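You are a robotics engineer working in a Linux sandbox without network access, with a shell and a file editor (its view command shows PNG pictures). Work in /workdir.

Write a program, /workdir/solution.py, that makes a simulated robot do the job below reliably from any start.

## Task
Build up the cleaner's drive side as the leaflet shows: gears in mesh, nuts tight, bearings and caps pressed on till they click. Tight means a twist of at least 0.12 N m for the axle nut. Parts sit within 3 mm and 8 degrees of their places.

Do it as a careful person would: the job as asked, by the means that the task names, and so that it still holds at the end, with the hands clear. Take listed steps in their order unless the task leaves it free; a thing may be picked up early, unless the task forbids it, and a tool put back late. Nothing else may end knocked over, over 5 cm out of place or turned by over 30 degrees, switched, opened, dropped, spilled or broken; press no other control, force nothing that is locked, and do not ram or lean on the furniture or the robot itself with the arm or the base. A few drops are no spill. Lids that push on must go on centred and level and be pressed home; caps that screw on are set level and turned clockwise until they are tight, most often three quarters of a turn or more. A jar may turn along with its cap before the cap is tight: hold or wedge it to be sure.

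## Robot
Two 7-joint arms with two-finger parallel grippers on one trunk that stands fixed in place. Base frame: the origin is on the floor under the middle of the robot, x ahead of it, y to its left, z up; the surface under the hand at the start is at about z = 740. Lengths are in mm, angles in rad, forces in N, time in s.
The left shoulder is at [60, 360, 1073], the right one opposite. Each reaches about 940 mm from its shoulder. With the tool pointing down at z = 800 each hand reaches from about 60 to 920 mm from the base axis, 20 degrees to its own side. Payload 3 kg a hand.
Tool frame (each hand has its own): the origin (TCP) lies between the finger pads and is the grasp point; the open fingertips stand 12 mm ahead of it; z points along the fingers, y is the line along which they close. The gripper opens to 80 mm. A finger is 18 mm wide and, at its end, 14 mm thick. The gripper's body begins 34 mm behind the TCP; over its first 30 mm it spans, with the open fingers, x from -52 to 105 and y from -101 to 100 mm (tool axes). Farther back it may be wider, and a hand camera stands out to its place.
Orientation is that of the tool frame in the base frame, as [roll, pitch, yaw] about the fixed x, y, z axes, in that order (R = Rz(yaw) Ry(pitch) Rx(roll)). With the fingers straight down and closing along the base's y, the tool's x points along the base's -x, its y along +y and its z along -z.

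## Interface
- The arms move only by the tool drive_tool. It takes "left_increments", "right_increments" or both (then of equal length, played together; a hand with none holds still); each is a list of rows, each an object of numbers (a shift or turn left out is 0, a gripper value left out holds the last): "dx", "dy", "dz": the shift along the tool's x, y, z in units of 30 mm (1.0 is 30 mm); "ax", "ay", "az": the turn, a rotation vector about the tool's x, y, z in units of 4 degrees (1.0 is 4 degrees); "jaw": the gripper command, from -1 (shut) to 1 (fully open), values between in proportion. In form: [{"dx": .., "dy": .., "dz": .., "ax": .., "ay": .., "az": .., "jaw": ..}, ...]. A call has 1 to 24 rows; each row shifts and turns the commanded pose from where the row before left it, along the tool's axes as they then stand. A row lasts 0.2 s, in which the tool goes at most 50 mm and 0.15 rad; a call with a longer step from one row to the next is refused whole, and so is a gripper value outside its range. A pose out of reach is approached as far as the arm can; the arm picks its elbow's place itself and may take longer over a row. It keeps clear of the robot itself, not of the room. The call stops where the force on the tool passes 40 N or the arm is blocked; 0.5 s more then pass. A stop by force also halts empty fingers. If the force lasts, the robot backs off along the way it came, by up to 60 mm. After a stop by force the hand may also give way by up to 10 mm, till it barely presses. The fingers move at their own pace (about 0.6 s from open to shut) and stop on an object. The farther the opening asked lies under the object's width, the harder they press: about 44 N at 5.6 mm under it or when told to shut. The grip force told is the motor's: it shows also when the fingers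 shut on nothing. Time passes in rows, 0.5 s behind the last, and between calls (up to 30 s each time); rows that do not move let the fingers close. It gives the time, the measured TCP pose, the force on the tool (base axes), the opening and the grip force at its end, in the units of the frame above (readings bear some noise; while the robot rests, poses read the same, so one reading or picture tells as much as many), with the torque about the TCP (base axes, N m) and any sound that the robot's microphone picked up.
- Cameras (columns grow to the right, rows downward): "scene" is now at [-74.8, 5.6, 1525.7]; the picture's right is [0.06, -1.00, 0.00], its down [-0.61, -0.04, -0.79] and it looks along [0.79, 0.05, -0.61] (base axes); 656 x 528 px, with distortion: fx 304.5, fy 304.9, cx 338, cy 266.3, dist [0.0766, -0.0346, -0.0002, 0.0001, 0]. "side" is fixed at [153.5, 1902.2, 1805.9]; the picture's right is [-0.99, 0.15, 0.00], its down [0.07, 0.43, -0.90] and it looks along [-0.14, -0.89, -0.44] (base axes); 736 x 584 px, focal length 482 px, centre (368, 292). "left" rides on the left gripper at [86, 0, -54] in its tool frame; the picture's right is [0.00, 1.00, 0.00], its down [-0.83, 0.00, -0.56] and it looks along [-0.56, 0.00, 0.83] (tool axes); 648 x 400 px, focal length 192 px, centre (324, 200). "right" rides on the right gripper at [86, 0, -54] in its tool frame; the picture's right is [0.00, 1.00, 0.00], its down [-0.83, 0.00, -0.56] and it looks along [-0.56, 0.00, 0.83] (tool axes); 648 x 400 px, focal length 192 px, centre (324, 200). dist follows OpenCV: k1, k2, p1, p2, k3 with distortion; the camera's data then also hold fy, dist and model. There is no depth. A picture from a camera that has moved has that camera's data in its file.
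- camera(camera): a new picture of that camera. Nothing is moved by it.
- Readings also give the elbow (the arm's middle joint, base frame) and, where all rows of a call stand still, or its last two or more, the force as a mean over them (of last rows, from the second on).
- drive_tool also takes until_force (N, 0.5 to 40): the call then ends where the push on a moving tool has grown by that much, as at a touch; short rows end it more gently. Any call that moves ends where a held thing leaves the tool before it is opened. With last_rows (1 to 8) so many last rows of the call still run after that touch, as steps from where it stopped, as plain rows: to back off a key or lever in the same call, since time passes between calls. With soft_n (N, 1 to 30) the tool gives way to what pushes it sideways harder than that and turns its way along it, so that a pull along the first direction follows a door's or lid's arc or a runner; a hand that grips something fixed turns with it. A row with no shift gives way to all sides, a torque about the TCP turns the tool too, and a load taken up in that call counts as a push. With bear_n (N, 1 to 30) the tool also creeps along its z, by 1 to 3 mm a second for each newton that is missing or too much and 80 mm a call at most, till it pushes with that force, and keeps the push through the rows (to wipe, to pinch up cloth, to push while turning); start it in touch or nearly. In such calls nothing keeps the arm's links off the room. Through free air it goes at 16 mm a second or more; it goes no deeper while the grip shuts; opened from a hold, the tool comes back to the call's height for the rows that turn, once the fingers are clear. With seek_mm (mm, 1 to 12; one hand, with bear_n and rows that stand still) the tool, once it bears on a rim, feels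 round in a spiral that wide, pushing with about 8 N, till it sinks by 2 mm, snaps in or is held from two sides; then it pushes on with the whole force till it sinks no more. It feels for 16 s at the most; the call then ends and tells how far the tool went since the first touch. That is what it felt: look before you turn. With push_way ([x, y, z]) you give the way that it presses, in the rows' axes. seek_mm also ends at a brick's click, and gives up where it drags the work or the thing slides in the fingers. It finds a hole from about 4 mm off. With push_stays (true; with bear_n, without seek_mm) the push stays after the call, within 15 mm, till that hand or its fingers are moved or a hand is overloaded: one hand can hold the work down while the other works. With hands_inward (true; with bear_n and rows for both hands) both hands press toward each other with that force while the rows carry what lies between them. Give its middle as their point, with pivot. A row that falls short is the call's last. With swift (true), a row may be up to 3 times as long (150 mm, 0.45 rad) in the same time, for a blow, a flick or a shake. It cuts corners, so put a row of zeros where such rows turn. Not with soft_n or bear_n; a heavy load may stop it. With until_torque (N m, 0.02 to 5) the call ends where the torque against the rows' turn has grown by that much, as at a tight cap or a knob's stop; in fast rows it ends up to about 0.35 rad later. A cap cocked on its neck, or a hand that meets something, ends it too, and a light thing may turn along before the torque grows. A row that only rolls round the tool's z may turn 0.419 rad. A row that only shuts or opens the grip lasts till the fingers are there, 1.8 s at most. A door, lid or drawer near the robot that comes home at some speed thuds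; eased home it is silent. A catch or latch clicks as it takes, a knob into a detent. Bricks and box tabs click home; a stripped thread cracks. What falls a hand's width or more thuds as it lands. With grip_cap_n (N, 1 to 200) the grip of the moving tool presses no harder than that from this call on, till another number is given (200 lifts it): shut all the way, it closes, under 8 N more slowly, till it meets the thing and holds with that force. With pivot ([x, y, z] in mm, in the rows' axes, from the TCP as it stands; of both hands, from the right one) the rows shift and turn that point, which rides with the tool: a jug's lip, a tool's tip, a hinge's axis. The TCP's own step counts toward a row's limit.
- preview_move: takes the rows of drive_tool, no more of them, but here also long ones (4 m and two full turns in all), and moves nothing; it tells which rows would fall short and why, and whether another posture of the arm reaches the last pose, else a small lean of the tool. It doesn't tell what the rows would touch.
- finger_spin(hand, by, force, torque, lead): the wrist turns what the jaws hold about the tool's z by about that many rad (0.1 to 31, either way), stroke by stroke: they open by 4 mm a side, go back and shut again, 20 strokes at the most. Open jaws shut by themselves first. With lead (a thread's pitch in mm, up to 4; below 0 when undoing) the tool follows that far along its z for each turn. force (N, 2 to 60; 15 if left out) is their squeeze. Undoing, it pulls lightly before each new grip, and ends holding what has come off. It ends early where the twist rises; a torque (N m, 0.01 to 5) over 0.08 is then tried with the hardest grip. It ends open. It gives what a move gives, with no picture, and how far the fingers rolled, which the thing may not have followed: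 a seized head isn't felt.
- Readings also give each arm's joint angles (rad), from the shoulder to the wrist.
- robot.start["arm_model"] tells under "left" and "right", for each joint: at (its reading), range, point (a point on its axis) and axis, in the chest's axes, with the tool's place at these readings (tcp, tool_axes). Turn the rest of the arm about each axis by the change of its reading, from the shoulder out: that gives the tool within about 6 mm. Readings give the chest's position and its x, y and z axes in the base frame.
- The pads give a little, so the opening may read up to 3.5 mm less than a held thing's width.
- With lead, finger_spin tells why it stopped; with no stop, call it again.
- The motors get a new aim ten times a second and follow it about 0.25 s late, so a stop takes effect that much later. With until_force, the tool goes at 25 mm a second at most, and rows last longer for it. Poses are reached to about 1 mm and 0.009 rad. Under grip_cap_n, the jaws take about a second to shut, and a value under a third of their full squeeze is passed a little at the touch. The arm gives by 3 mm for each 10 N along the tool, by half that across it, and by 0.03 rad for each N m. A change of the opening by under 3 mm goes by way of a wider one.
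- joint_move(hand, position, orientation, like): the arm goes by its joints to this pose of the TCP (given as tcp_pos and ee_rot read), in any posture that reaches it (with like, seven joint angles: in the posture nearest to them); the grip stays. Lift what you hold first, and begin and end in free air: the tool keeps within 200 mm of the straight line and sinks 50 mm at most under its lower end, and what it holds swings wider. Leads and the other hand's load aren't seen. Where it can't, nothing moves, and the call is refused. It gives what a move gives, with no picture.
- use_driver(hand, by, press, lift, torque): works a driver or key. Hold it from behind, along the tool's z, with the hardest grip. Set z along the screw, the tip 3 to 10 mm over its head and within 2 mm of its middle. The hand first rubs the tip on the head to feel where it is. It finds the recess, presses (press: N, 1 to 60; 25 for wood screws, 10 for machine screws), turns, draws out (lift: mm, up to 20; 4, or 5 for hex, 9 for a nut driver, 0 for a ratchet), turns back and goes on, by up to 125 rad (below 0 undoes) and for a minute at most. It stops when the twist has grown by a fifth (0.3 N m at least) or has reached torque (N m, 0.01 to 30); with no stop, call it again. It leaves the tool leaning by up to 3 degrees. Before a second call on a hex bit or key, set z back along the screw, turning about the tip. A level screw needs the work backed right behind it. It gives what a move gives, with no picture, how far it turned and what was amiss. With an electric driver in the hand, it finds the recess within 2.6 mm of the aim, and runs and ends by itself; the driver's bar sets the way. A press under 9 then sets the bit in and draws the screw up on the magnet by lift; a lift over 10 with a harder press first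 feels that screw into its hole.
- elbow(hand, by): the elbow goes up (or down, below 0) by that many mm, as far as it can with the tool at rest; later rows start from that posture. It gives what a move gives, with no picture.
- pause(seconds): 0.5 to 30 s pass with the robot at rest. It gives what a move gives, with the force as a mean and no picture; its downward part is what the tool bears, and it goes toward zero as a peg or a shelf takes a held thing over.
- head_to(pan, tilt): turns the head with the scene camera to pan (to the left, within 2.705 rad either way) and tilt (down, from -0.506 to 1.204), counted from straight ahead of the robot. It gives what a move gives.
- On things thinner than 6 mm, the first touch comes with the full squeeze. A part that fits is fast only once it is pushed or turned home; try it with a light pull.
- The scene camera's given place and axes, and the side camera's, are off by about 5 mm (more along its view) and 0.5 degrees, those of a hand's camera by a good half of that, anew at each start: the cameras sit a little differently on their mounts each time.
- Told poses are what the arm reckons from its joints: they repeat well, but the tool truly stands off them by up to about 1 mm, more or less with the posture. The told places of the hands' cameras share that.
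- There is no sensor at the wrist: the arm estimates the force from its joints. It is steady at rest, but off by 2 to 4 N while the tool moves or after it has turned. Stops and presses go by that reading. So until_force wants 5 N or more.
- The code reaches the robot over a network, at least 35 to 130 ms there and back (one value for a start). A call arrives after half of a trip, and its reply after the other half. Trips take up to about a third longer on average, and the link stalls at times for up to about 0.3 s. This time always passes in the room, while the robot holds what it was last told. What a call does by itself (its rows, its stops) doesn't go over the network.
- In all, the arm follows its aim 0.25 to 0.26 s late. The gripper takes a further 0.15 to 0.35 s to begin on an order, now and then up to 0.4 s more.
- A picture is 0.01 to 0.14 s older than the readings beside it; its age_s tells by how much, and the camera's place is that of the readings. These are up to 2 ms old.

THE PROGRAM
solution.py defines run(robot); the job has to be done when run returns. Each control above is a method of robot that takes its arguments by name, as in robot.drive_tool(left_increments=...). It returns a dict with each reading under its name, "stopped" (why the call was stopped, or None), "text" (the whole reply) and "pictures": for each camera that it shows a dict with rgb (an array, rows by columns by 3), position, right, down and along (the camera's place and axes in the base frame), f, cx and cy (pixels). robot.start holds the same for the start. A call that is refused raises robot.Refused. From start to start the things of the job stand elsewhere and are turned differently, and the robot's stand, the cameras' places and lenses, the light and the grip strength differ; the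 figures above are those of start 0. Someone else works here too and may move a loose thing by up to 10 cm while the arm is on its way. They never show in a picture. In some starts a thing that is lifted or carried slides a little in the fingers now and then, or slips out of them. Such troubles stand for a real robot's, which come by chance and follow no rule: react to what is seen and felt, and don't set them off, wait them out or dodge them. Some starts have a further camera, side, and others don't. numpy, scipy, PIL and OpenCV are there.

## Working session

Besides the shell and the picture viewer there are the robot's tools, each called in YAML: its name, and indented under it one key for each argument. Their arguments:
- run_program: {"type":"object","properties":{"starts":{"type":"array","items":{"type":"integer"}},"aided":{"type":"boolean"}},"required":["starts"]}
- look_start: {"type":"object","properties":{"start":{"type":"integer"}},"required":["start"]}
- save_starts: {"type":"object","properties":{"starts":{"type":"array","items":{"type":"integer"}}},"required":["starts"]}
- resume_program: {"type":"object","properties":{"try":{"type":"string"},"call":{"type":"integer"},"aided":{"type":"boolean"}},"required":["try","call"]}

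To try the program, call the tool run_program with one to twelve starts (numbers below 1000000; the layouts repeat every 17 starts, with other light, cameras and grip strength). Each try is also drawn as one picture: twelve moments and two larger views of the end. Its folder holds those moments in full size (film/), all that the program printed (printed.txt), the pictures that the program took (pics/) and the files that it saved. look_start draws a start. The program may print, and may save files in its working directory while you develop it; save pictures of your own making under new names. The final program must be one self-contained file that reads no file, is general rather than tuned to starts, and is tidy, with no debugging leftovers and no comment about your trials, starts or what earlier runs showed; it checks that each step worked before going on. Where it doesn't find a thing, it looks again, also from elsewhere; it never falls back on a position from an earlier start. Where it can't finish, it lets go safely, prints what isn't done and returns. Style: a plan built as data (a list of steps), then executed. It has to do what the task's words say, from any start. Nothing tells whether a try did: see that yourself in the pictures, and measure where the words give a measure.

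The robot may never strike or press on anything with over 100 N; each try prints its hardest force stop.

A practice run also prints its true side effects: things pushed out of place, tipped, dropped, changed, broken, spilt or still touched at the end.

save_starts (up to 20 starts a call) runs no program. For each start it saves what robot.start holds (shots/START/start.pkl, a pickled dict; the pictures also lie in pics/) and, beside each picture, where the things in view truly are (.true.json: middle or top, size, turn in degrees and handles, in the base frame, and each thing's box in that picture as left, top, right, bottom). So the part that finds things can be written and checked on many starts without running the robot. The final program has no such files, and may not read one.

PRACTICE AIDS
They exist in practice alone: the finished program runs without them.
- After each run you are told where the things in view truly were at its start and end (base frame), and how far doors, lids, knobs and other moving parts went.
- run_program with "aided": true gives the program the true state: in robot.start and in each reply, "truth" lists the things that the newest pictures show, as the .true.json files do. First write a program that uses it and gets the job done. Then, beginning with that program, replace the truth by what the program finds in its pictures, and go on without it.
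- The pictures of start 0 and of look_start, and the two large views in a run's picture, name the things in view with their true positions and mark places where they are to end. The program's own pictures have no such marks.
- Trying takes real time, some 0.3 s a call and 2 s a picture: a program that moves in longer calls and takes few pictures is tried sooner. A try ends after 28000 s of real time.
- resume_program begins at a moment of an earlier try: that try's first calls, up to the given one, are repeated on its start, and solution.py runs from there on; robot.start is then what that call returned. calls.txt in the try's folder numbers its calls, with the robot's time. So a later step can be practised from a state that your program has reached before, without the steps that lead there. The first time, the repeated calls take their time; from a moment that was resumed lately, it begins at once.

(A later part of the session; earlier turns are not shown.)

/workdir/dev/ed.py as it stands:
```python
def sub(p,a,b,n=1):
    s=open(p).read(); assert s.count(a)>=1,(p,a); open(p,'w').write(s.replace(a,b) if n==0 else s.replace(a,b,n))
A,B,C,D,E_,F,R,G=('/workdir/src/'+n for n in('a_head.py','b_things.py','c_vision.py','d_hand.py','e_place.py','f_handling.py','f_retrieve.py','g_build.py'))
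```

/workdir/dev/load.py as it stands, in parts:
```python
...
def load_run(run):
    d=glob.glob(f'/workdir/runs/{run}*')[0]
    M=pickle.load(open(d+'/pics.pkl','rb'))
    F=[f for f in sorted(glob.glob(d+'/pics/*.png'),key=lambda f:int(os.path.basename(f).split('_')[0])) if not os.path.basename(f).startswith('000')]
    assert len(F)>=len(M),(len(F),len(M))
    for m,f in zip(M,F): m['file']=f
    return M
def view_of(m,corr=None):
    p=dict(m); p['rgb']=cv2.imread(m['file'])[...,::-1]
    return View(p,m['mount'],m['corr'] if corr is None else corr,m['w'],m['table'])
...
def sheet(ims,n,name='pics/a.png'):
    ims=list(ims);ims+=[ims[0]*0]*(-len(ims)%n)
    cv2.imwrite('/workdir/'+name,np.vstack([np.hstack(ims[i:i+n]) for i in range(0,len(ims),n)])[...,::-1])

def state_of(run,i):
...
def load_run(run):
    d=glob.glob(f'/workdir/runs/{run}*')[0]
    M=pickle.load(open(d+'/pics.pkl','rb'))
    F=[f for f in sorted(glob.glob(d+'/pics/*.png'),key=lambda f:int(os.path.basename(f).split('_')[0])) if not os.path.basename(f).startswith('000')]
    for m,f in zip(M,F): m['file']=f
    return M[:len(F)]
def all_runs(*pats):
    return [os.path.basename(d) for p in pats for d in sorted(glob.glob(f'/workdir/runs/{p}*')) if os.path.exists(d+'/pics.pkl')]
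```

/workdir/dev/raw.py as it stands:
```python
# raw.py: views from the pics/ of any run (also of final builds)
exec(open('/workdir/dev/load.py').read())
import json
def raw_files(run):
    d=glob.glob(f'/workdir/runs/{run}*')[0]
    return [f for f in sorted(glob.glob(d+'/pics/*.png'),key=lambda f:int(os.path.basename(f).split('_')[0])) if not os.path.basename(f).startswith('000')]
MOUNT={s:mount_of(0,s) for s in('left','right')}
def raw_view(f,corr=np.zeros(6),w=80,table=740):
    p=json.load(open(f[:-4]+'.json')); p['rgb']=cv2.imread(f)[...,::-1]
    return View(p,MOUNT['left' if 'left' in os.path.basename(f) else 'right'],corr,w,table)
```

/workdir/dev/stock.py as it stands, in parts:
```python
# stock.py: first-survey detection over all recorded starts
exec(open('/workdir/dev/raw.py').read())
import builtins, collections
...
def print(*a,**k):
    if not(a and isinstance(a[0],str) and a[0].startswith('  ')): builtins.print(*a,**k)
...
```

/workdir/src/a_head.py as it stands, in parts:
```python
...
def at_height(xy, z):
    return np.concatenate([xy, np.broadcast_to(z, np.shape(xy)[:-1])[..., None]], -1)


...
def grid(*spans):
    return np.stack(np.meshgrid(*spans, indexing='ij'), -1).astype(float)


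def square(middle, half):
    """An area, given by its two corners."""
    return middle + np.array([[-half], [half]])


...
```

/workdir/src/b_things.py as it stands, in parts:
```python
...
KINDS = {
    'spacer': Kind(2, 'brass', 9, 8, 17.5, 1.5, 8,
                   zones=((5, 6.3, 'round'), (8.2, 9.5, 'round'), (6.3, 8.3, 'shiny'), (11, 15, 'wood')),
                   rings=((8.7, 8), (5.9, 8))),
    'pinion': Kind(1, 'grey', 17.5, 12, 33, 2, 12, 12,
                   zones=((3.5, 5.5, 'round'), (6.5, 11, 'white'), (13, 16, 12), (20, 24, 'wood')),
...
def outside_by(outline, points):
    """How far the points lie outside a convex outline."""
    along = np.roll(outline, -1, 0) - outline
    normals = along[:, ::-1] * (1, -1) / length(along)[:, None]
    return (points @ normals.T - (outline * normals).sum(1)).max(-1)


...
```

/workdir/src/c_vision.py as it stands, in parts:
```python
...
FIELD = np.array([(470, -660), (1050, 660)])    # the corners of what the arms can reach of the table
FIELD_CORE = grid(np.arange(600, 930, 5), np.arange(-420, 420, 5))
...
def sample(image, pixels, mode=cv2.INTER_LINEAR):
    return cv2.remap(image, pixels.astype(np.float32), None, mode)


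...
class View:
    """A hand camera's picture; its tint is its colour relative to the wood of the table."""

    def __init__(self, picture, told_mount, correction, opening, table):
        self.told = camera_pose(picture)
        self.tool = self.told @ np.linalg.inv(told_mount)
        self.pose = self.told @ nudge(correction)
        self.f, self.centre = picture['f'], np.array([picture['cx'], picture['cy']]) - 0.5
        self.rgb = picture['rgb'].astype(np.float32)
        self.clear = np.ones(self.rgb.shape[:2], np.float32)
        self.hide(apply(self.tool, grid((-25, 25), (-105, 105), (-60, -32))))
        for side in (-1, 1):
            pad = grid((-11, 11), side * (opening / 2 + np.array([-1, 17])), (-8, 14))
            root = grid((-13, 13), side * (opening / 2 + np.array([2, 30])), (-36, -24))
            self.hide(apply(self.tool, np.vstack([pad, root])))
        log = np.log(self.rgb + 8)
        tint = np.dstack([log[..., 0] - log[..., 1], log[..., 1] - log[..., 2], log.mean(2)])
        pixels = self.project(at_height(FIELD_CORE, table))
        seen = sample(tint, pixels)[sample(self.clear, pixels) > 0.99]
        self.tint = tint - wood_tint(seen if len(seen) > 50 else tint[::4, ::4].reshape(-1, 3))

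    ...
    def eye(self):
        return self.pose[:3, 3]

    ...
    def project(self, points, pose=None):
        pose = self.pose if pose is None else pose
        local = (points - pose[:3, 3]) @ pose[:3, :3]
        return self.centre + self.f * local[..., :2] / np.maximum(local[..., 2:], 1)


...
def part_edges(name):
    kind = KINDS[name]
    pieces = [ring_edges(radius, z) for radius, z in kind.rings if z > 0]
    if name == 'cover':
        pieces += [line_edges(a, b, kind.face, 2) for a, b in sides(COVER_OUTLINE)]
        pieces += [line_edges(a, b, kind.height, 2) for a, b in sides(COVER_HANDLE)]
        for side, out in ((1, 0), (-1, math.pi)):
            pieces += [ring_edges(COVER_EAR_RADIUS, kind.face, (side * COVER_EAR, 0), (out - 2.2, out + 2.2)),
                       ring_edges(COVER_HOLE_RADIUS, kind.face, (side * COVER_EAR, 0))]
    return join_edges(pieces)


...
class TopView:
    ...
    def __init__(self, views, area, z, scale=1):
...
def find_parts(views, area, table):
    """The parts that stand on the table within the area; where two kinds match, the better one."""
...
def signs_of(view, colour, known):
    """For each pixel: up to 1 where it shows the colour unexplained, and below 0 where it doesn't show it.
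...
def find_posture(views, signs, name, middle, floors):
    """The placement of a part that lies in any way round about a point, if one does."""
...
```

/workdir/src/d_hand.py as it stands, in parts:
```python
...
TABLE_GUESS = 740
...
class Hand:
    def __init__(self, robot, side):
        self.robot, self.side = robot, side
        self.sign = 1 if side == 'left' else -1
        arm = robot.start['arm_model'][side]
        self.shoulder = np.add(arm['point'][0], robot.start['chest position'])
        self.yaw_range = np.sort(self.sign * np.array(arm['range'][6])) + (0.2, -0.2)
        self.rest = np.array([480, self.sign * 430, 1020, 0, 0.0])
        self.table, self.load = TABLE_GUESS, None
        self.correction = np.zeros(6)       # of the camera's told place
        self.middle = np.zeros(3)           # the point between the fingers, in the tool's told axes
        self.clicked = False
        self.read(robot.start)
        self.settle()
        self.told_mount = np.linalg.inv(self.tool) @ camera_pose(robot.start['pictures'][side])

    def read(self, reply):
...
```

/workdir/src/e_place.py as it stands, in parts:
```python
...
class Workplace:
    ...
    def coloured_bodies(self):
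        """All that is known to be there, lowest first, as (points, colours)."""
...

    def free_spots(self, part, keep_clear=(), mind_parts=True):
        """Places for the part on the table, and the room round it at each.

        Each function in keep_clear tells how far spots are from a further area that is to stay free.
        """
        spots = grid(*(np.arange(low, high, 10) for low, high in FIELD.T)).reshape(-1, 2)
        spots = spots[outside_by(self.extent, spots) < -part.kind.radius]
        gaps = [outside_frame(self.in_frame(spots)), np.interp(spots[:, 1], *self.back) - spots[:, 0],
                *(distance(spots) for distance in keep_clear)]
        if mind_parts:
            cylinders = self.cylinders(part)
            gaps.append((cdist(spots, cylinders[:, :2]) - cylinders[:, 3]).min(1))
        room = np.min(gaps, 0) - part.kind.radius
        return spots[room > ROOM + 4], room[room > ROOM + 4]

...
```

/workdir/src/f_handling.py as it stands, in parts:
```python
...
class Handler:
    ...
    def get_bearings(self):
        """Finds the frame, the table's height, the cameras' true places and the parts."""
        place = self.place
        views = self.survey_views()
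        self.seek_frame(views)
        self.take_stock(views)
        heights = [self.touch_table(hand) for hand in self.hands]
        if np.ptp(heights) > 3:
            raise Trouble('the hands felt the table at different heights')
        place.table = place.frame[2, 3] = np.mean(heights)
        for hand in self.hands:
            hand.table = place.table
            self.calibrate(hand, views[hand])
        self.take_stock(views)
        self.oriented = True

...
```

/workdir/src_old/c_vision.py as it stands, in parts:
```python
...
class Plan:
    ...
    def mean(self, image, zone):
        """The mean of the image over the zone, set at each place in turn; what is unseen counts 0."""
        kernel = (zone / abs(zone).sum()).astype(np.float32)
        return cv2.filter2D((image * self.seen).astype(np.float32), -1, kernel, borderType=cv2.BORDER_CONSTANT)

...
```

```bash
cd /workdir && grep -nE "^==|trying again|fallen|blobs|put down|  pick |seen" runs/032_start515*/log.txt | cut -c1-420 | sed -n '8,75p'
```

```text
131:  seen [('cap', 877.0, 295.0, 0.96)]
132:  pick cap left [877.2  295.45] -0.0 cost 55.85053606382685
138:  put down [709.27 369.98 756.22] [-190.  -16.] -16.0
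148:  seen [('cap', 857.0, -229.0, 0.96), ('roller', 795.0, -287.0, 0.8)]
149:  pick cap right [ 857.37 -228.86] -0.0 cost 55.85053606384104
155:  put down [ 638.72 -120.    755.94] [190. -16.] -16.0
160:== 4 do spacer at (90.9, 0) t 296.4
165:  seen [('small gear', 578.0, 139.0, 0.93), ('spacer', 606.0, 232.0, 0.9), ('nut', 642.0, 161.0, 0.74)]
166:  pick spacer left [606.01 232.4 ] -0.0 cost 1.0325074129013956e-12
191:== 5 do spacer at (-90.9, 0) t 331.1
197:  seen [('spacer', 727.0, -403.0, 0.92), ('cap', 747.0, -515.0, 0.78), ('roller', 795.0, -288.0, 0.6), ('nut', 681.0, -350.0, 0.42)]
198:  pick spacer right [ 727.18 -403.44] 0.0 cost 3.4559022310531873e-12
204:  put down [ 560.5  -210.22  753.22] [0. 0.] 0.0
212:  seen [('spacer', 562.0, -210.0, 0.91), ('cap', 641.0, -119.0, 0.8)]
213:  pick spacer left [ 562.14 -208.97] 0.0 cost 1.1971353050199696e-05
236:== 6 do pinion at (5, 0) t 387.3
240:  seen [('pinion', 700.0, -266.0, 0.96), ('large gear', 720.0, -172.0, 0.95), ('roller', 794.0, -287.0, 0.78), ('nut', 679.0, -351.0, 0.75)]
243:  pick pinion right [ 700.59 -266.15] 8.3 cost 0.09015759651253674
249:  put down [ 599.62 -170.21  753.61] [-1.72  0.  ] 0.0
257:  seen [('pinion', 602.0, -170.0, 0.96), ('cap', 642.0, -119.0, 0.83), ('bearing', 692.0, -79.0, 0.7)]
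260:  pick pinion left [ 602.47 -169.66] 8.3 cost 1.5772528536311992
272:the pinion slipped from the fingers: trying again
285:  blobs [(731.0, 144.0, 28.0, 0.86), (923.0, 0.0, 78.0, 0.41), (587.0, 231.0, 78.0, 0.41), (906.0, 49.0, 78.0, 0.4), (923.0, 144.0, 64.0, 0.38)]
294:  blobs [(730.0, 143.0, 28.0, 0.83), (744.0, 178.0, 78.0, 0.26), (671.0, 154.0, 78.0, 0.2), (720.0, 108.0, 78.0, 0.2), (695.0, 150.0, 4.0, 0.15)]
295:  fallen pinion [731.71 141.69 767.9 ] [0.5  0.87 0.  ] fill 0.69 [(66, 0.66, [731.1, 142.4, 767.8], [0.6, 0.8, -0.01]), (27, 0.47, [732.6, 143.2, 769.9], [0.04, 0.03, 1.0])]
296:  pick fallen 1095.790471603826 [727.98 144.94 775.75  -0.65   0.  ] 25 0.0
303:  put down [589.39 246.3  765.52] [82.86  0.  ] 0.0
316:  blobs [(591.0, 249.0, 22.0, 0.73), (549.0, 256.0, 67.0, 0.45), (566.0, 225.0, 78.0, 0.27), (570.0, 291.0, 78.0, 0.24), (640.0, 239.0, 78.0, 0.23)]
317:  fallen pinion [590.51 249.06 755.65] [1. 0. 0.] fill 0.53 [(-11, 0.76, [590.7, 249.0, 758.0], [0.99, -0.14, -0.0]), (13, 0.49, [588.6, 249.0, 747.0], [0.16, 0.0, 0.99])]
318:== 7 do pinion at (5, 0) t 509.3
325:  seen [('roller', 594.0, 361.0, 0.74)]
326:the pinion is not where it was: trying again
327:== 8 do pinion at (5, 0) t 519.1
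348:the pinion is not to be seen: trying again
371:  blobs [(592.0, 250.0, 25.0, 0.82), (970.0, -222.0, 25.0, 0.76), (1002.0, 170.0, 4.0, 0.69), (992.0, -12.0, 4.0, 0.69), (974.0, 166.0, 60.0, 0.68)]
382:  blobs [(588.0, 250.0, 22.0, 0.77), (550.0, 256.0, 78.0, 0.42), (554.0, 309.0, 78.0, 0.22), (546.0, 309.0, 60.0, 0.2), (532.0, 228.0, 60.0, 0.18)]
383:  fallen pinion [590.73 248.78 755.65] [-1.  0.  0.] fill 0.58 [(-20, 0.8, [590.8, 248.9, 758.0], [-0.99, 0.13, 0.01]), (7, 0.5, [592.9, 249.2, 747.7], [-0.17, -0.03, 0.98])]
384:== 9 do pinion at (5, 0) t 647.9
391:  seen [('roller', 594.0, 361.0, 0.81)]
392:the pinion is not where it was: trying again
415:== 10 do pinion at (5, 0) t 697.5
441:the pinion is not to be seen: trying again
464:  blobs [(589.0, 250.0, 22.0, 0.82), (516.0, 285.0, 25.0, 0.75), (974.0, -222.0, 18.0, 0.75), (953.0, -9.0, 78.0, 0.69), (530.0, 240.0, 56.0, 0.68)]
479:  blobs [(588.0, 250.0, 22.0, 0.78), (546.0, 256.0, 78.0, 0.45), (554.0, 309.0, 78.0, 0.23), (529.0, 288.0, 64.0, 0.2), (540.0, 306.0, 56.0, 0.18)]
480:  fallen pinion [590.73 248.78 755.65] [1. 0. 0.] fill 0.6 [(-6, 0.81, [590.7, 248.8, 757.9], [0.99, -0.14, 0.0]), (-13, 0.45, [591.6, 249.1, 748.0], [-0.03, -0.08, 1.0])]
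481:  pick fallen 253.30094408931575 [590.67 248.68 762.92  -3.28   0.  ] 46 -0.8377580409572782
486:  put down [ 580.14 -190.36  759.24] [-227.89  -48.  ] -48.00000000000001
506:  blobs [(587.0, -198.0, 4.0, 1.07), (559.0, -159.0, 64.0, 0.32), (622.0, -184.0, 60.0, 0.26), (594.0, -233.0, 60.0, 0.25), (531.0, -205.0, 78.0, 0.22)]
507:  fallen pinion [ 586.17 -199.06  746.35] [0. 0. 1.] fill 0.76 [(81, 0.75, [586.5, -199.7, 745.5], [-0.01, 0.03, 1.0])]
508:== 11 do pinion at (5, 0) t 912.3
515:  seen [('pinion', 588.0, -200.0, 0.94), ('cap', 641.0, -119.0, 0.81), ('bearing', 692.0, -80.0, 0.48)]
518:  pick pinion left [ 588.34 -199.13] 28.2 cost 0.09556382721266798
544:== 12 do small gear at (40.45, 0) t 960.0
547:  seen [('small gear', 578.0, 139.0, 0.95), ('cap', 586.0, 64.0, 0.9), ('nut', 642.0, 161.0, 0.76)]
549:  pick small gear left [578.64 139.02] 3.2 cost 0.16678231272180755
574:== 13 do large gear at (-35.45, 0) t 988.4
580:  seen [('large gear', 721.0, -172.0, 0.96), ('bearing', 690.0, -79.0, 0.69), ('roller', 794.0, -287.0, 0.61)]
582:  pick large gear right [ 720.64 -171.91] 5.1 cost 0.25866214542350074
588:  put down [ 590.09 -180.23  753.26] [-4.94  0.  ] 0.0
596:  seen [('large gear', 591.0, -180.0, 0.95), ('cap', 641.0, -119.0, 0.83)]
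598:  pick large gear left [ 591.76 -179.7 ] 5.1 cost 0.001662516024349081
623:== 14 do wheel at (90.9, 0) t 1051.0
626:  seen [('wheel', 800.0, 413.0, 0.77), ('cap', 713.0, 373.0, 0.54)]
628:  pick wheel left [800.01 413.14] -10.8 cost 0.041204274557760545
657:== 15 do wheel at (-90.9, 0) t 1085.1
661:  seen [('wheel', 842.0, -418.0, 0.79), ('cap', 747.0, -514.0, 0.74)]
663:  pick wheel right [ 842.26 -417.99] -2.5 cost 9.38249074355387
669:  put down [ 589.71 -179.48  786.82] [-82.49   0.  ] 0.0
```

```bash
cd /workdir && sed -n '304,317p;372,383p' runs/032_start515*/log.txt | grep -E "pic|fallen" | cut -c1-100; sed -n '100,139p' runs/032_start514*/log.txt | grep -E "^==|put down|pick|seen|stock" | cut -c1-300; cat > /tmp/g4.py <<'E'
exec(open('/workdir/dev/load.py').read())
M=load_run('032_start514')
sheet([view_of(M[i]).rgb.astype(np.uint8) for i in (23,24)],2)
E
python3 /tmp/g4.py
```

```text
  pic 45 views_round<inspect
  pic 46 views_round<inspect
  pic 47 views_round<inspect
  pic 48 views_round<inspect
  fallen pinion [590.51 249.06 755.65] [1. 0. 0.] fill 0.53 [(-11, 0.76, [590.7, 249.0, 758.0], [0.9
  pic 67 views_round<inspect
  pic 68 views_round<inspect
  pic 69 views_round<inspect
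  pic 70 views_round<inspect
  fallen pinion [590.73 248.78 755.65] [-1.  0.  0.] fill 0.58 [(-20, 0.8, [590.8, 248.9, 758.0], [-
  put down [ 820.19 -380.23  787.17] [179.85   0.  ] 0.0
== 3 fetch_far_parts t 236.8
  seen [('nut', 886.0, -448.0, 0.75), ('wheel', 822.0, -380.0, 0.68), ('cap', 759.0, -434.0, 0.48)]
  pick nut right [ 885.4  -448.54] 0.0 cost 79.33902034083059
  put down [ 729.68 -380.29  756.87] [190. -16.] -16.0
== 4 do spacer at (90.9, 0) t 256.1
```

View /workdir/pics/a.png

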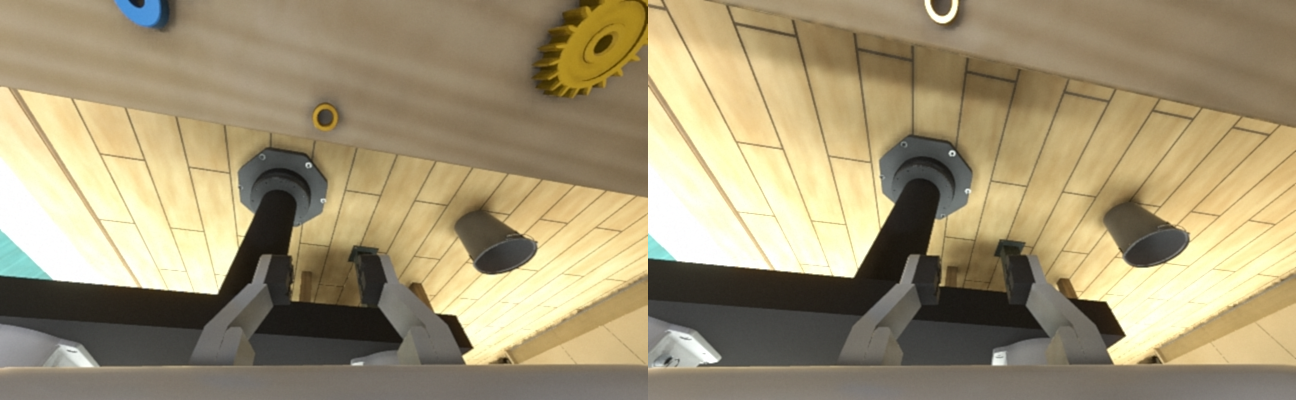

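```bash
cd /workdir && sed -n '150,305p' src/d_hand.py; cat > /tmp/g5.py <<'E'
exec(open('/workdir/dev/load.py').read())
M=load_run('032_start514')
v=view_of(M[23]); t=M[23]['table']
px=v.project(at_height(FIELD_CORE,t)); print('core seen',(sample(v.clear,px)>0.99).sum(), v.eye)
print('table tint',v.tint[20:90,200:450].reshape(-1,3).mean(0),'floor',v.tint[170:240,50:200].reshape(-1,3).mean(0))
E
python3 /tmp/g5.py; grep -n "View(" dev/*.py src/*.py | cut -c1-170
```

```text
        return (leans_outward and self.yaw_range[0] <= turn <= self.yaw_range[1] and self.stretch(pose) <= stretch
                and self.bend(pose) > LEAST_BEND + 0.8 * abs(math.sin(turn) * math.sin(pose[4])))

    def spare_reach(self, xy):
        """How much farther out than this the hand could go with its fingers straight down on the table."""
        drop = self.shoulder[2] - (self.table + TIP + WRIST_BACK)
        return math.sqrt(EASY_STRETCH ** 2 - drop ** 2) + WRIST_ASIDE - length(xy - self.shoulder[:2])

    def yaws(self, xy, first=0.0, period=math.pi / 18):
        """The yaws first + k * period to which the wrist can turn at a place."""
        low, high = np.add(self.yaw_range, self.heading(xy))
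        return np.arange(low + (first - low) % period, high, period)

    def within_reach(self, pose, stretch=EASY_STRETCH):
        """The pose, drawn toward the shoulder as far as need be."""
        pose = np.array(pose, float)
        while self.stretch(pose) > stretch:
            pose[:2] -= 2 * unit(self.heading(pose))
        return pose

    def points(self, opening=None):
        """Points on the hand and on what it holds, in the tool's axes."""
        points = hand_points(self.width if opening is None else opening)
        if self.load:
            points = np.vstack([points, apply(self.load.placement, self.load.part.kind.hull)])
        return points

    def wrist_points(self, pose):
        """Points on the end of the forearm.  Its inner side sinks unless the fingers lean inward."""
        way = pose[3] + math.pi * (pose[4] < 0)
        inward = -self.sign * wrap(way - self.heading(pose))
        roll = np.clip(1.5 * inward - np.interp(self.bend(pose), (0, 0.2), (0.9, 0.45)), -1.1, 0.3)
        placement = tool_placement((*pose[:3], way, abs(pose[4]))) @ rigid(axes=turn_z(-self.sign * roll))
        return apply(placement, WRIST_SHELL * (1, -self.sign, 1))

    def centred(self, pose):
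        """The pose that brings the point between the fingers where this one has the TCP."""
        return np.array([*(pose[:3] - tool_axes(pose) @ self.middle), *pose[3:]])

    def load_bodies(self):
        return [apply(self.tool @ self.load.placement, self.load.part.kind.hull)] if self.load else []

    def pose_with_load_at(self, point, yaw, lean=1):
        pose = np.array([0, 0, 0, yaw, lean * self.load.pitch])
        pose[:3] = point - tool_axes(pose) @ self.load.placement[:3, 3]
        return pose

    def pose_to_set_down(self, spot, yaw, lean):
        """A lean of less than 1 leaves the part tilted."""
        pose = with_z(self.pose_with_load_at((*spot, 0), yaw, lean), 0)
        return with_z(pose, self.table - apply(tool_placement(pose), self.points())[:, 2].min())

    def command(self, control, exact=False, **arguments):
        """Calls a control; unless it is exact and runs to its end, the hand goes on from where it is found."""
        try:
            reply = control(**arguments)
        except self.robot.Refused as refusal:
            self.settle()
            raise Refusal(f'a move was refused ({refusal})') from refusal
        print('   ', self.side[0], reply['clock'], np.subtract(reply[self.side + '_tcp_pos'], (0, 0, self.table)), np.degrees(self.pose[3:]).round(1), 'q', np.round(reply[self.side + '_joint angles'], 1), 'f', reply[self.side + '_wrist_force'], 'w', reply[self.side + '_width'], {k: v for k, v in arguments.items() if 'incr' not in k} or '', extra(reply)) #D
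        try:
            return self.read(reply)
        finally:
            if reply['stopped'] or not exact:
                self.settle()

    def drive(self, rows, **options):
        exact = 'bear_n' not in options
        return self.command(self.robot.drive_tool, exact, **{self.side + '_increments': rows}, **options)

    def unwind(self):
        """If the arm has drifted far from the posture with its elbow upright, brings it back there."""
        if abs(self.joints[2]) < WOUND:
            return
        self.move(self.within_reach(with_z(self.pose, max(self.pose[2], self.table + UNWIND_HEIGHT))))
        heading = self.heading(self.pose)
        posture = [-self.sign * heading, 0.3, 0, 2, 0, 0.9, self.sign * (self.pose[3] - heading)]
        try:
            self.command(self.robot.joint_move, hand=self.side, position=self.position.tolist(),
                         orientation=self.reply[self.side + '_ee_rot'], like=[float(angle) for angle in posture])
        except Refusal:
            with contextlib.suppress(Refusal):
                self.command(self.robot.elbow, hand=self.side, by=UPPER_ARM)

    def follow(self, poses, jaw=None, **options):
        """Goes through the poses; tells whether it got to the last without being stopped."""
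        for first in range(0, len(poses), 24):
            rows = []
            for pose in poses[first:first + 24]:
                values = shift_and_turn(np.linalg.inv(self.aim) @ tool_placement(pose)) / ROW_UNITS
                rows.append(dict(zip(('dx', 'dy', 'dz', 'ax', 'ay', 'az'), map(float, values))))
                self.aim, self.pose = tool_placement(pose), pose
            if jaw is not None:
                rows[0]['jaw'] = float(min(jaw, 80) / 40 - 1)
            if self.drive(rows, **options)['stopped']:
                return False
        return True

    def go(self, poses, jaw=None):
        """Goes through free air; where it ends beside its goal, it makes up for that once."""
        goal = poses[-1]
        for _ in range(2):
            if not self.follow([*poses, goal], jaw):
                break
            miss = np.linalg.inv(self.aim) @ self.tool
            if length(miss[:3, 3]) < 3.5:
                self.aim = self.aim @ nudge(TRIM * shift_and_turn(miss))
                return
            self.settle()
            poses = poses_between(self.pose, goal, 20)
        raise Trouble(f'the {self.side} hand was held up on its way')

    def move(self, goal, step=40, jaw=None):
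        self.go(poses_between(self.pose, np.array(goal, float), step), jaw)

    def rise(self, by, step=20):
        self.move(with_z(self.pose, self.position[2] + by), step)

    def ease_off(self):
        """Takes back a push; the arm is sprung, so it rises by less than it is told to."""
        self.follow([with_z(self.pose, self.pose[2] + by) for by in (7, 14, 21, 21)])
        self.settle()

    def lower(self, z, force, step=3):
        """Goes straight down to z, or till it feels the force; tells how far it stays over z.

        The force is only an estimate, so a touch counts once it is felt twice at one height.
        """
        felt_at = math.inf
        while not self.follow(poses_between(self.pose, with_z(self.pose, z), step), until_force=force):
            if self.position[2] > felt_at - 1:
                break
            felt_at = self.position[2]
        return self.position[2] - z

    def line_up(self, point, target):
        """Brings a point that is given in the tool's axes as exactly over the target as the arm can."""
        for _ in range(5):
            if abs(target - apply(self.tool, point)[:2]).max() < 0.55:
                break
            self.move([*(target - (self.tool[:3, :3] @ point)[:2]), *self.pose[2:]])
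        print('  lined up', target - apply(self.tool, point)[:2]) #D

    def jaw(self, opening):
        self.drive([{'jaw': float(min(opening, 80) / 40 - 1)}])

    def release(self, by=7):
        self.load = None
        self.jaw(self.width + by)

    def look(self):
        picture = self.robot.camera(camera=self.side)['pictures'][self.side]
        keep(self, picture) #D
        return View(picture, self.told_mount, self.correction, self.width, self.table)


core seen 140 [ 566.85 -116.46  890.87]
table tint [-0.1  -1.02  0.34] floor [-0.17 -0.98  0.84]
dev/ba2.py:5:V=[View(p,M,np.zeros(6),80) for p in P.values()]
dev/e1.py:8:        v=View(p,mount_of(s,p['side']),np.zeros(6),80)
dev/e2.py:5:    V=[View(p,mount_of(s,p['side']),np.zeros(6),80,740) for p in P]
dev/e2.py:7:    f=find_blue(TopView(sv,FIELD,751,4),'frame',outside_frame,185,60)
dev/e3.py:7:        V=[View(p,mount_of(s,side),np.zeros(6),80,740) for p in P if p['side']==side]
dev/e3.py:12:        if k.face not in tops: tops[k.face]=TopView(sv,FIELD,740+k.face)
dev/e3.py:13:        found+=[find_blue(TopView(sv,FIELD,748,2),n,outside_cover,54,24)] if n=='cover' else find_round(tops[k.face],n)
dev/e4.py:7:        V=[View(p,mount_of(s,side),np.zeros(6),80,740) for p in P if p['side']==side]
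dev/e4.py:14:        c=np.array(t['centre'][:2]);top=TopView(sv,[c-40,c+41],752)
dev/e5.py:5:    sv=[View(p,mount_of(s,p['side']),C[s,p['side']][0],80,740) for p in P if p['tag']=='survey']
dev/e5.py:7:    top=TopView(sv,A,740,4)
dev/e5.py:10:    im=show(TopView(sv,A,740,2)).copy()
dev/e7.py:15:        print(s,side,end=''); fit_fingers([View(p,mount_of(s,side),C[s,side][0],80,740) for p in P if p['side']==side])
dev/final_027.py:612:    found = [find_blue(TopView(views, area, table + KINDS['cover'].face, 2), 'cover', outside_cover, 54, 24)]
dev/final_027.py:615:        strip = TopView(views, [(near, y), (far, min(y + 520, left))], table + face)
dev/final_027.py:1075:        return View(picture, self.told_mount, self.correction, self.width, self.table)
dev/final_027.py:1339:        top = TopView(views, FIELD, place.table, 4)
dev/final_027.py:1406:        top = TopView(sum(views.values(), []), FIELD, place.table + PLATE_TOP, 4)
dev/load.py:24:    return View(p,m['mount'],m['corr'] if corr is None else corr,m['w'],m['table'])
dev/raw.py:10:    return View(p,MOUNT['left' if 'left' in os.path.basename(f) else 'right'],corr,w,table)
src/c_vision.py:365:    found = [find_blue(TopView(views, area, table + KINDS['cover'].face, 2), 'cover', outside_cover, 54, 24)]
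src/c_vision.py:368:        strip = TopView(views, [(near, y), (far, min(y + 520, left))], table + face)
src/d_hand.py:303:        return View(picture, self.told_mount, self.correction, self.width, self.table)
src/f_handling.py:112:        top = TopView(views, FIELD, place.table, 4)
src/f_handling.py:186:        top = TopView(sum(views.values(), []), FIELD, place.table + PLATE_TOP, 4)
```

```bash
cd /workdir && cp -r src src_032 && cat > /tmp/e2.py <<'E'
exec(open('/workdir/dev/ed.py').read())
sub(C,"def __init__(self, picture, told_mount, correction, opening, table):","def __init__(self, picture, told_mount, correction, opening, table_points):")
sub(C,"pixels = self.project(at_height(FIELD_CORE, table))","pixels = self.project(table_points)")
sub(D,"""        self.table, self.load = TABLE_GUESS, None
""","""        self.table, self.table_points = TABLE_GUESS, at_height(FIELD_CORE, TABLE_GUESS)
        self.load = None
""")
sub(D,"self.correction, self.width, self.table)","self.correction, self.width, self.table_points)")
sub(F,"            hand.table = place.table\n","            hand.table, hand.table_points = place.table, at_height(place.spots(6)[None], place.table)\n")
sub(E_,"""    def free_spots(self, part, keep_clear=(), mind_parts=True):""","""    def spots(self, step, margin=0):
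        \"\"\"Places that are surely on the table, with that margin.\"\"\"
        spots = grid(*(np.arange(low, high, step) for low, high in FIELD.T)).reshape(-1, 2)
        return spots[outside_by(self.extent, spots) < -margin]

    def free_spots(self, part, keep_clear=(), mind_parts=True):""")
sub(E_,"""        spots = grid(*(np.arange(low, high, 10) for low, high in FIELD.T)).reshape(-1, 2)
        spots = spots[outside_by(self.extent, spots) < -part.kind.radius]
""","""        spots = self.spots(10, part.kind.radius)
""")
sub(C,"""    kind = KINDS[name]
    for reach in (12 + kind.radius / 3, 4 + kind.radius / 10):""","""    kind = KINDS[name]
    floors = np.add(floors, (0, 2 * bool(kind.teeth)))      # on edge, a gear stands on the tips of its teeth
    for reach in (12 + kind.radius / 3, 4 + kind.radius / 10):""")
sub('/workdir/dev/load.py',"return View(p,m['mount'],m['corr'] if corr is None else corr,m['w'],m['table'])","return View(p,m['mount'],m['corr'] if corr is None else corr,m['w'],at_height(FIELD_CORE,m['table']) if pts is None else pts)")
sub('/workdir/dev/load.py',"def view_of(m,corr=None):","def view_of(m,corr=None,pts=None):")
sub('/workdir/dev/raw.py',"corr,w,table)","corr,w,at_height(FIELD_CORE,table))")
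E
python3 /tmp/e2.py; cat dev/shim.py | head -70; cat > /tmp/g6.py <<'E'
exec(open('/workdir/dev/load.py').read())
run='032_start515'; M=load_run(run)
b=state_of(run,6); P=b.place; P.loose=[p for p in P.loose if p.name!='pinion']
pts=at_height(P.spots(6)[None],P.table); print(pts.shape)
for i0 in (45,67):
    V=[view_of(M[i],pts=pts) for i in range(i0,i0+4)]
    signs=[signs_of(v,'grey',P.coloured_bodies()) for v in V]
    mid=np.array([591,249,P.table+22.])
    print(find_posture(V,signs,'pinion',mid,P.floors(mid[:2],20.5))[:3,2])
run='032_start514'; M=load_run(run); P=state_of(run,4).place
v=view_of(M[23],pts=at_height(P.spots(6)[None],P.table))
print([(p.name,p.xy,p.score) for p in find_parts([v],square(v.eye[:2].round(),130),P.table)])
E
python3 /tmp/g6.py
```

```text
import pickle, builtins, traceback
np.set_printoptions(suppress=True,linewidth=200,precision=2)
PICS=[]; TRUTH=[None]
def print(*a):
    with open('log.txt','a') as f: builtins.print(*a,file=f)
    if a and isinstance(a[0],str) and a[0].startswith(('Not done','The drive')): builtins.print(a[0][:110])
def extra(reply):
    return ' | '.join(l for l in reply['text'].split('\n') if l and not re.match(r'(clock|left_|right_|chest|head pan|right joints|left joints|stops so far)',l))[:420]
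def keep(hand,picture):
    import sys
    f=sys._getframe(2)
    d=dict(picture); d['rgb']=None
    pl=BUILDER[0].place if BUILDER else None
    d.update(side=hand.side,mount=hand.told_mount,corr=hand.correction.copy(),w=hand.width,table=hand.table,clock=hand.reply['clock'],who=f.f_code.co_name+'<'+f.f_back.f_code.co_name,
      load=hand.load and (hand.load.part.name,hand.load.placement.copy()),frame=pl and pl.frame,fitted=pl and [PLAN.index(s) for s in pl.fitted])
    d['truth']=TRUTH[0]; d['loose']=pl and [(p.name,p.xy,p.yaw,p.score) for p in pl.loose]
    PICS.append(d); print('  pic',len(PICS)-1,d['who'])
    pickle.dump(PICS,open('pics.pkl','wb'))

STATES=[]; BUILDER=[]
def mark(b,action,args):
    BUILDER[:]=[b]
    print('==',len(STATES),action.__name__,*args,'t',max(h.reply['clock'] for h in b.hands))
    STATES.append(dict(what=(action.__name__,str(args[0]) if args else ''),clock=max(h.reply['clock'] for h in b.hands),table=b.place.table,frame=b.place.frame,back=b.place.back,extent=b.place.extent,
        loose=[(p.name,p.xy,p.yaw,p.score) for p in b.place.loose],fitted=[PLAN.index(s) for s in b.place.fitted],
        hands=[dict(pose=h.pose,aim=h.aim,correction=h.correction,middle=h.middle,told_mount=h.told_mount,table=h.table,shoulder=h.shoulder,yaw_range=h.yaw_range,
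                    _load=h.load and (h.load.part.name,h.load.placement,h.load.width,h.load.pitch)) for h in b.hands]))
    pickle.dump(STATES,open('states.pkl','wb'))

def restored(robot,S):
    """a Builder in the state S"""
    class Fake:
        start=dict(robot.start)
    Fake.start.update({'arm_model':{s:{'point':[[0,0,0]],'range':[[0,1]]*7} for s in('left','right')},'chest position':[0,0,0],
        'pictures':{s:dict(position=[0,0,0],right=[1,0,0],down=[0,1,0],along=[0,0,1]) for s in('left','right')}})
    b=Builder(Fake); P=b.place; b.oriented=True
    P.table,P.frame,P.back,P.extent=S['table'],S['frame'],S['back'],S['extent']
    P.loose=[Part(*p) for p in S['loose']]; P.fitted=[PLAN[i] for i in S['fitted']]; b.done=list(P.fitted)
    for h,d in zip(b.hands,S['hands']):
        d=dict(d); L=d.pop('_load',None); h.__dict__.update(d); h.robot=robot
        if L: h.load=Load(Part(L[0],np.zeros(2),0,1),*L[1:])
    BUILDER[:]=[b]
    return b
(1, 9820, 3)
  fallen pinion [591.   249.   757.66] [1. 0. 0.] fill 0.56 [(69, 0.77, [590.7, 249.0, 758.0], [0.99, -0.14, -0.0]), (-30, 0.52, [591.5, 248.8, 752.1], [0.19, -0.03, 0.98])]
[ 0.99 -0.14 -0.  ]
  fallen pinion [591.   249.   757.66] [-1.  0.  0.] fill 0.6 [(60, 0.79, [590.8, 249.0, 758.0], [-0.99, 0.13, 0.01]), (7, 0.5, [592.7, 249.2, 747.9], [-0.16, -0.02, 0.99])]
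[-0.99  0.13  0.01]
[('spacer', array([ 539., -123.]), np.float32(0.92237544))]
```

```bash
cd /workdir; sed -i 's/told_mount=h.told_mount,table=h.table,/told_mount=h.told_mount,table=h.table,table_points=h.table_points.astype(np.float32),/' dev/shim.py; cat > /tmp/g7.py <<'E'
exec(open('/workdir/dev/load.py').read())
from multiprocessing import Pool
def one(run):
    cv2.setNumThreads(1)
    out=[]
    M=load_run(run)
    try: P=state_of(run,3).place
    except Exception as e: return out
    pts=at_height(P.spots(6)[None],P.table)
    for i,m in enumerate(M[:120]):
        if i<8: continue
        a=view_of(m); b=view_of(m,pts=pts)
        d=(b.tint-a.tint)[0,0]
        na=(sample(a.clear,a.project(at_height(FIELD_CORE,P.table)))>.99).sum(); nb=(sample(a.clear,a.project(pts))>.99).sum()
        out.append((run,i,m['who'],d,na,nb))
    return out
if __name__=='__main__':
    runs=all_runs('020','024','025','032')
    with Pool(2) as P: res=sum(P.map(one,runs,1),[])
    D=np.array([r[3] for r in res]); print(len(D),np.percentile(abs(D),[50,90,99,99.9],axis=0)); print('least seen new',sorted(r[5] for r in res)[:10],'old',sorted(r[4] for r in res)[:10])
    for r in sorted(res,key=lambda r:-abs(r[3][:2]).max())[:12]: print(r)
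    pickle.dump(res,open('/tmp/g7.pkl','wb'))
E
time python3 /tmp/g7.py; grep -nE -B14 -A14 "passed its limit" runs/032_start512*/log.txt | cut -c1-420
```

```text
2303 [[0.   0.   0.03]
 [0.   0.01 0.08]
 [0.01 0.01 0.17]
 [0.05 0.03 0.27]]
least seen new [np.int64(172), np.int64(206), np.int64(379), np.int64(465), np.int64(610), np.int64(614), np.int64(664), np.int64(677), np.int64(678), np.int64(681)] old [np.int64(0), np.int64(93), np.int64(130), np.int64(140), np.int64(201), np.int64(414), np.int64(474), np.int64(474), np.int64(481), np.int64(537)]
('032_start514', 23, 'look_at<examine', array([ 0.09,  1.  , -0.27], dtype=float32), np.int64(140), np.int64(818))
('032_start514', 24, 'look_at<examine', array([0.  , 0.1 , 0.19], dtype=float32), np.int64(0), np.int64(172))
('032_start508', 116, 'survey_views<recover', array([-0.07, -0.01,  0.05], dtype=float32), np.int64(6804), np.int64(5933))
('032_start508', 76, 'survey_views<recover', array([-0.05, -0.01,  0.03], dtype=float32), np.int64(6773), np.int64(5914))
('032_start508', 27, 'look_at<examine', array([-0.04, -0.01,  0.03], dtype=float32), np.int64(1417), np.int64(1823))
('032_start508', 46, 'survey_views<take_for', array([-0.03, -0.  ,  0.03], dtype=float32), np.int64(6018), np.int64(5293))
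('032_start508', 31, 'survey_views<take_for', array([-0.03, -0.  ,  0.02], dtype=float32), np.int64(6846), np.int64(5964))
('024_start420', 82, 'mount<do', array([ 0.01,  0.03, -0.09], dtype=float32), np.int64(3070), np.int64(2324))
('032_start508', 96, 'survey_views<recover', array([-0.02, -0.  ,  0.01], dtype=float32), np.int64(5730), np.int64(5317))
('024_start420', 81, 'look_at<mount', array([ 0.01,  0.02, -0.11], dtype=float32), np.int64(4466), np.int64(3531))
('024_start420', 48, 'mount<do', array([ 0.01,  0.02, -0.05], dtype=float32), np.int64(2807), np.int64(2110))
('032_start515', 118, 'look_at<examine', array([-0.01, -0.02,  0.06], dtype=float32), np.int64(1170), np.int64(1840))
186-  gripped [ 0.73 -0.08 13.  ] 17.5
187-    r 334.2 [ 798.2 -277.    25.4] [-50.   0.] q [ 0.4  1.1 -0.4  1.3  0.4  0.9  0.8] f [1.6, -0.7, -0.7] w 17.5  
188-  station spacer at (90.9, 0) 59.48419279251515 [ 731.69 -164.05  783.2    -0.9     0.  ]
189-    r 336.4 [ 765.4 -207.1  124.7] [-51.8   0. ] q [ 0.6  0.8 -0.5  1.4  0.4  1.   0.9] f [0.2, -0.7, -0.7] w 17.5  
190-  pic 26 look_at<mount
191-  frame [733.55 -73.12 740.11] -91.88 moved [0.12 0.03] 0.72
192-  station spacer at (90.9, 0) 59.401765673444665 [ 731.68 -164.02  783.2    -0.91    0.  ]
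193-    r 338.8 [ 732.1 -164.5   94.6] [-52.   0.] q [ 0.6  0.8 -0.4  1.6  0.4  0.9  1. ] f [0.2, 0.8, -1.4] w 17.5  
194-  pic 27 mount<do
195-  sag -0.75
196-  lined up [-0.47  0.51]
197-    r 341.1 [ 731.8 -163.8   76.3] [-52.   0.] q [ 0.6  0.8 -0.4  1.6  0.4  0.8  1. ] f [0.2, -2.2, 0.5] w 17.5 {'until_force': 9} stopped in row 8 (right hand): the force on the tool changed by as much as was asked; the commanded pose now lies on the row's line, as far along as the tool got
198-    r 342.4 [ 731.8 -163.8   76.3] [-51.9   0.2] q [ 0.6  0.8 -0.4  1.6  0.4  0.8  1. ] f [-0.4, -0.1, -0.4] w 17.5 {'until_force': 9} stopped in row 3 (right hand): the force on the tool changed by as much as was asked; the commanded pose now lies on the row's line, as far along as the tool got
199-  left 33.29847391918497
200:    r 346.3 [ 730.8 -164.7   37.8] [-51.9   0.2] q [ 0.6  0.9 -0.4  1.5  0.4  0.8  0.9] f [-0.9, -0.1, 3.4] w 17.5 {'bear_n': 8, 'seek_mm': 3} the right tool went since the first touch: [-1.0, -0.7, -38.5] | stopped in row 3 (right hand): the force on the tool passed its limit at 40 N (the readings are from after the stop); the commanded pose is now the measured one
201-    r 347.3 [ 730.8 -164.9   43. ] [-51.9   0.2] q [ 0.6  0.9 -0.4  1.5  0.4  0.8  0.9] f [-1.6, 0.1, -3.3] w 17.5 {'until_force': 9} 
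202-  fed -0.0015260808149832883
203-    r 348.5 [ 730.9 -164.9   43.1] [-51.9   0.2] q [ 0.6  0.9 -0.4  1.5  0.4  0.8  0.9] f [-1.4, 0.8, -2.9] w 23.4  
204-    r 349.9 [ 730.6 -164.5   96. ] [-51.9   0.2] q [ 0.6  0.8 -0.4  1.6  0.4  0.8  1. ] f [-1.4, 0.9, -2.9] w 60.5  
205-  pic 28 see_spacer<finish
206-  spacer brass 0.16513386
207-  proud 0 True
208-    r 351.0 [ 730.6 -164.8  111.1] [-51.9   0.2] q [ 0.6  0.8 -0.4  1.6  0.4  0.9  1. ] f [-2.1, 0.4, -2.9] w 60.5  
209-== 5 do spacer at (-90.9, 0) t 351.0
210-    r 354.9 [ 480.5 -430.1  280.7] [0. 0.] q [ 0.5 -0.4 -0.6  2.5 -0.3  0.9  0. ] f [-1.4, 3.0, 0.8] w 60.5  
211-    l 355.9 [479.  429.8 280.1] [0. 0.] q [ 1.8  0.7 -2.   2.5  0.7  1.1 -0.7] f [-0.5, -1.0, 1.0] w 22.4  
212-    l 359.9 [479.3 430.2 280.1] [0. 0.] q [-0.2 -0.3 -0.   2.5 -0.   0.9 -0.2] f [-1.3, -2.5, 1.2] w 22.4 {'hand': 'left', 'position': [479.0, 429.8, 1020.3], 'orientation': [-3.142, -0.002, 3.141], 'like': [-0.1653416754436507, 0.3, 0.0, 2.0, 0.0, 0.9, -0.1653416754436507]} 
213-    l 363.4 [768.6 290.6  98.2] [-0.  0.] q [ 0.   0.8  0.1  1.5 -0.1  0.8  0.1] f [-0.7, -2.6, 0.3] w 22.4  
214-  pic 29 look_at<examine
real	1m8.330s
user	2m2.326s
sys	0m5.784s
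```

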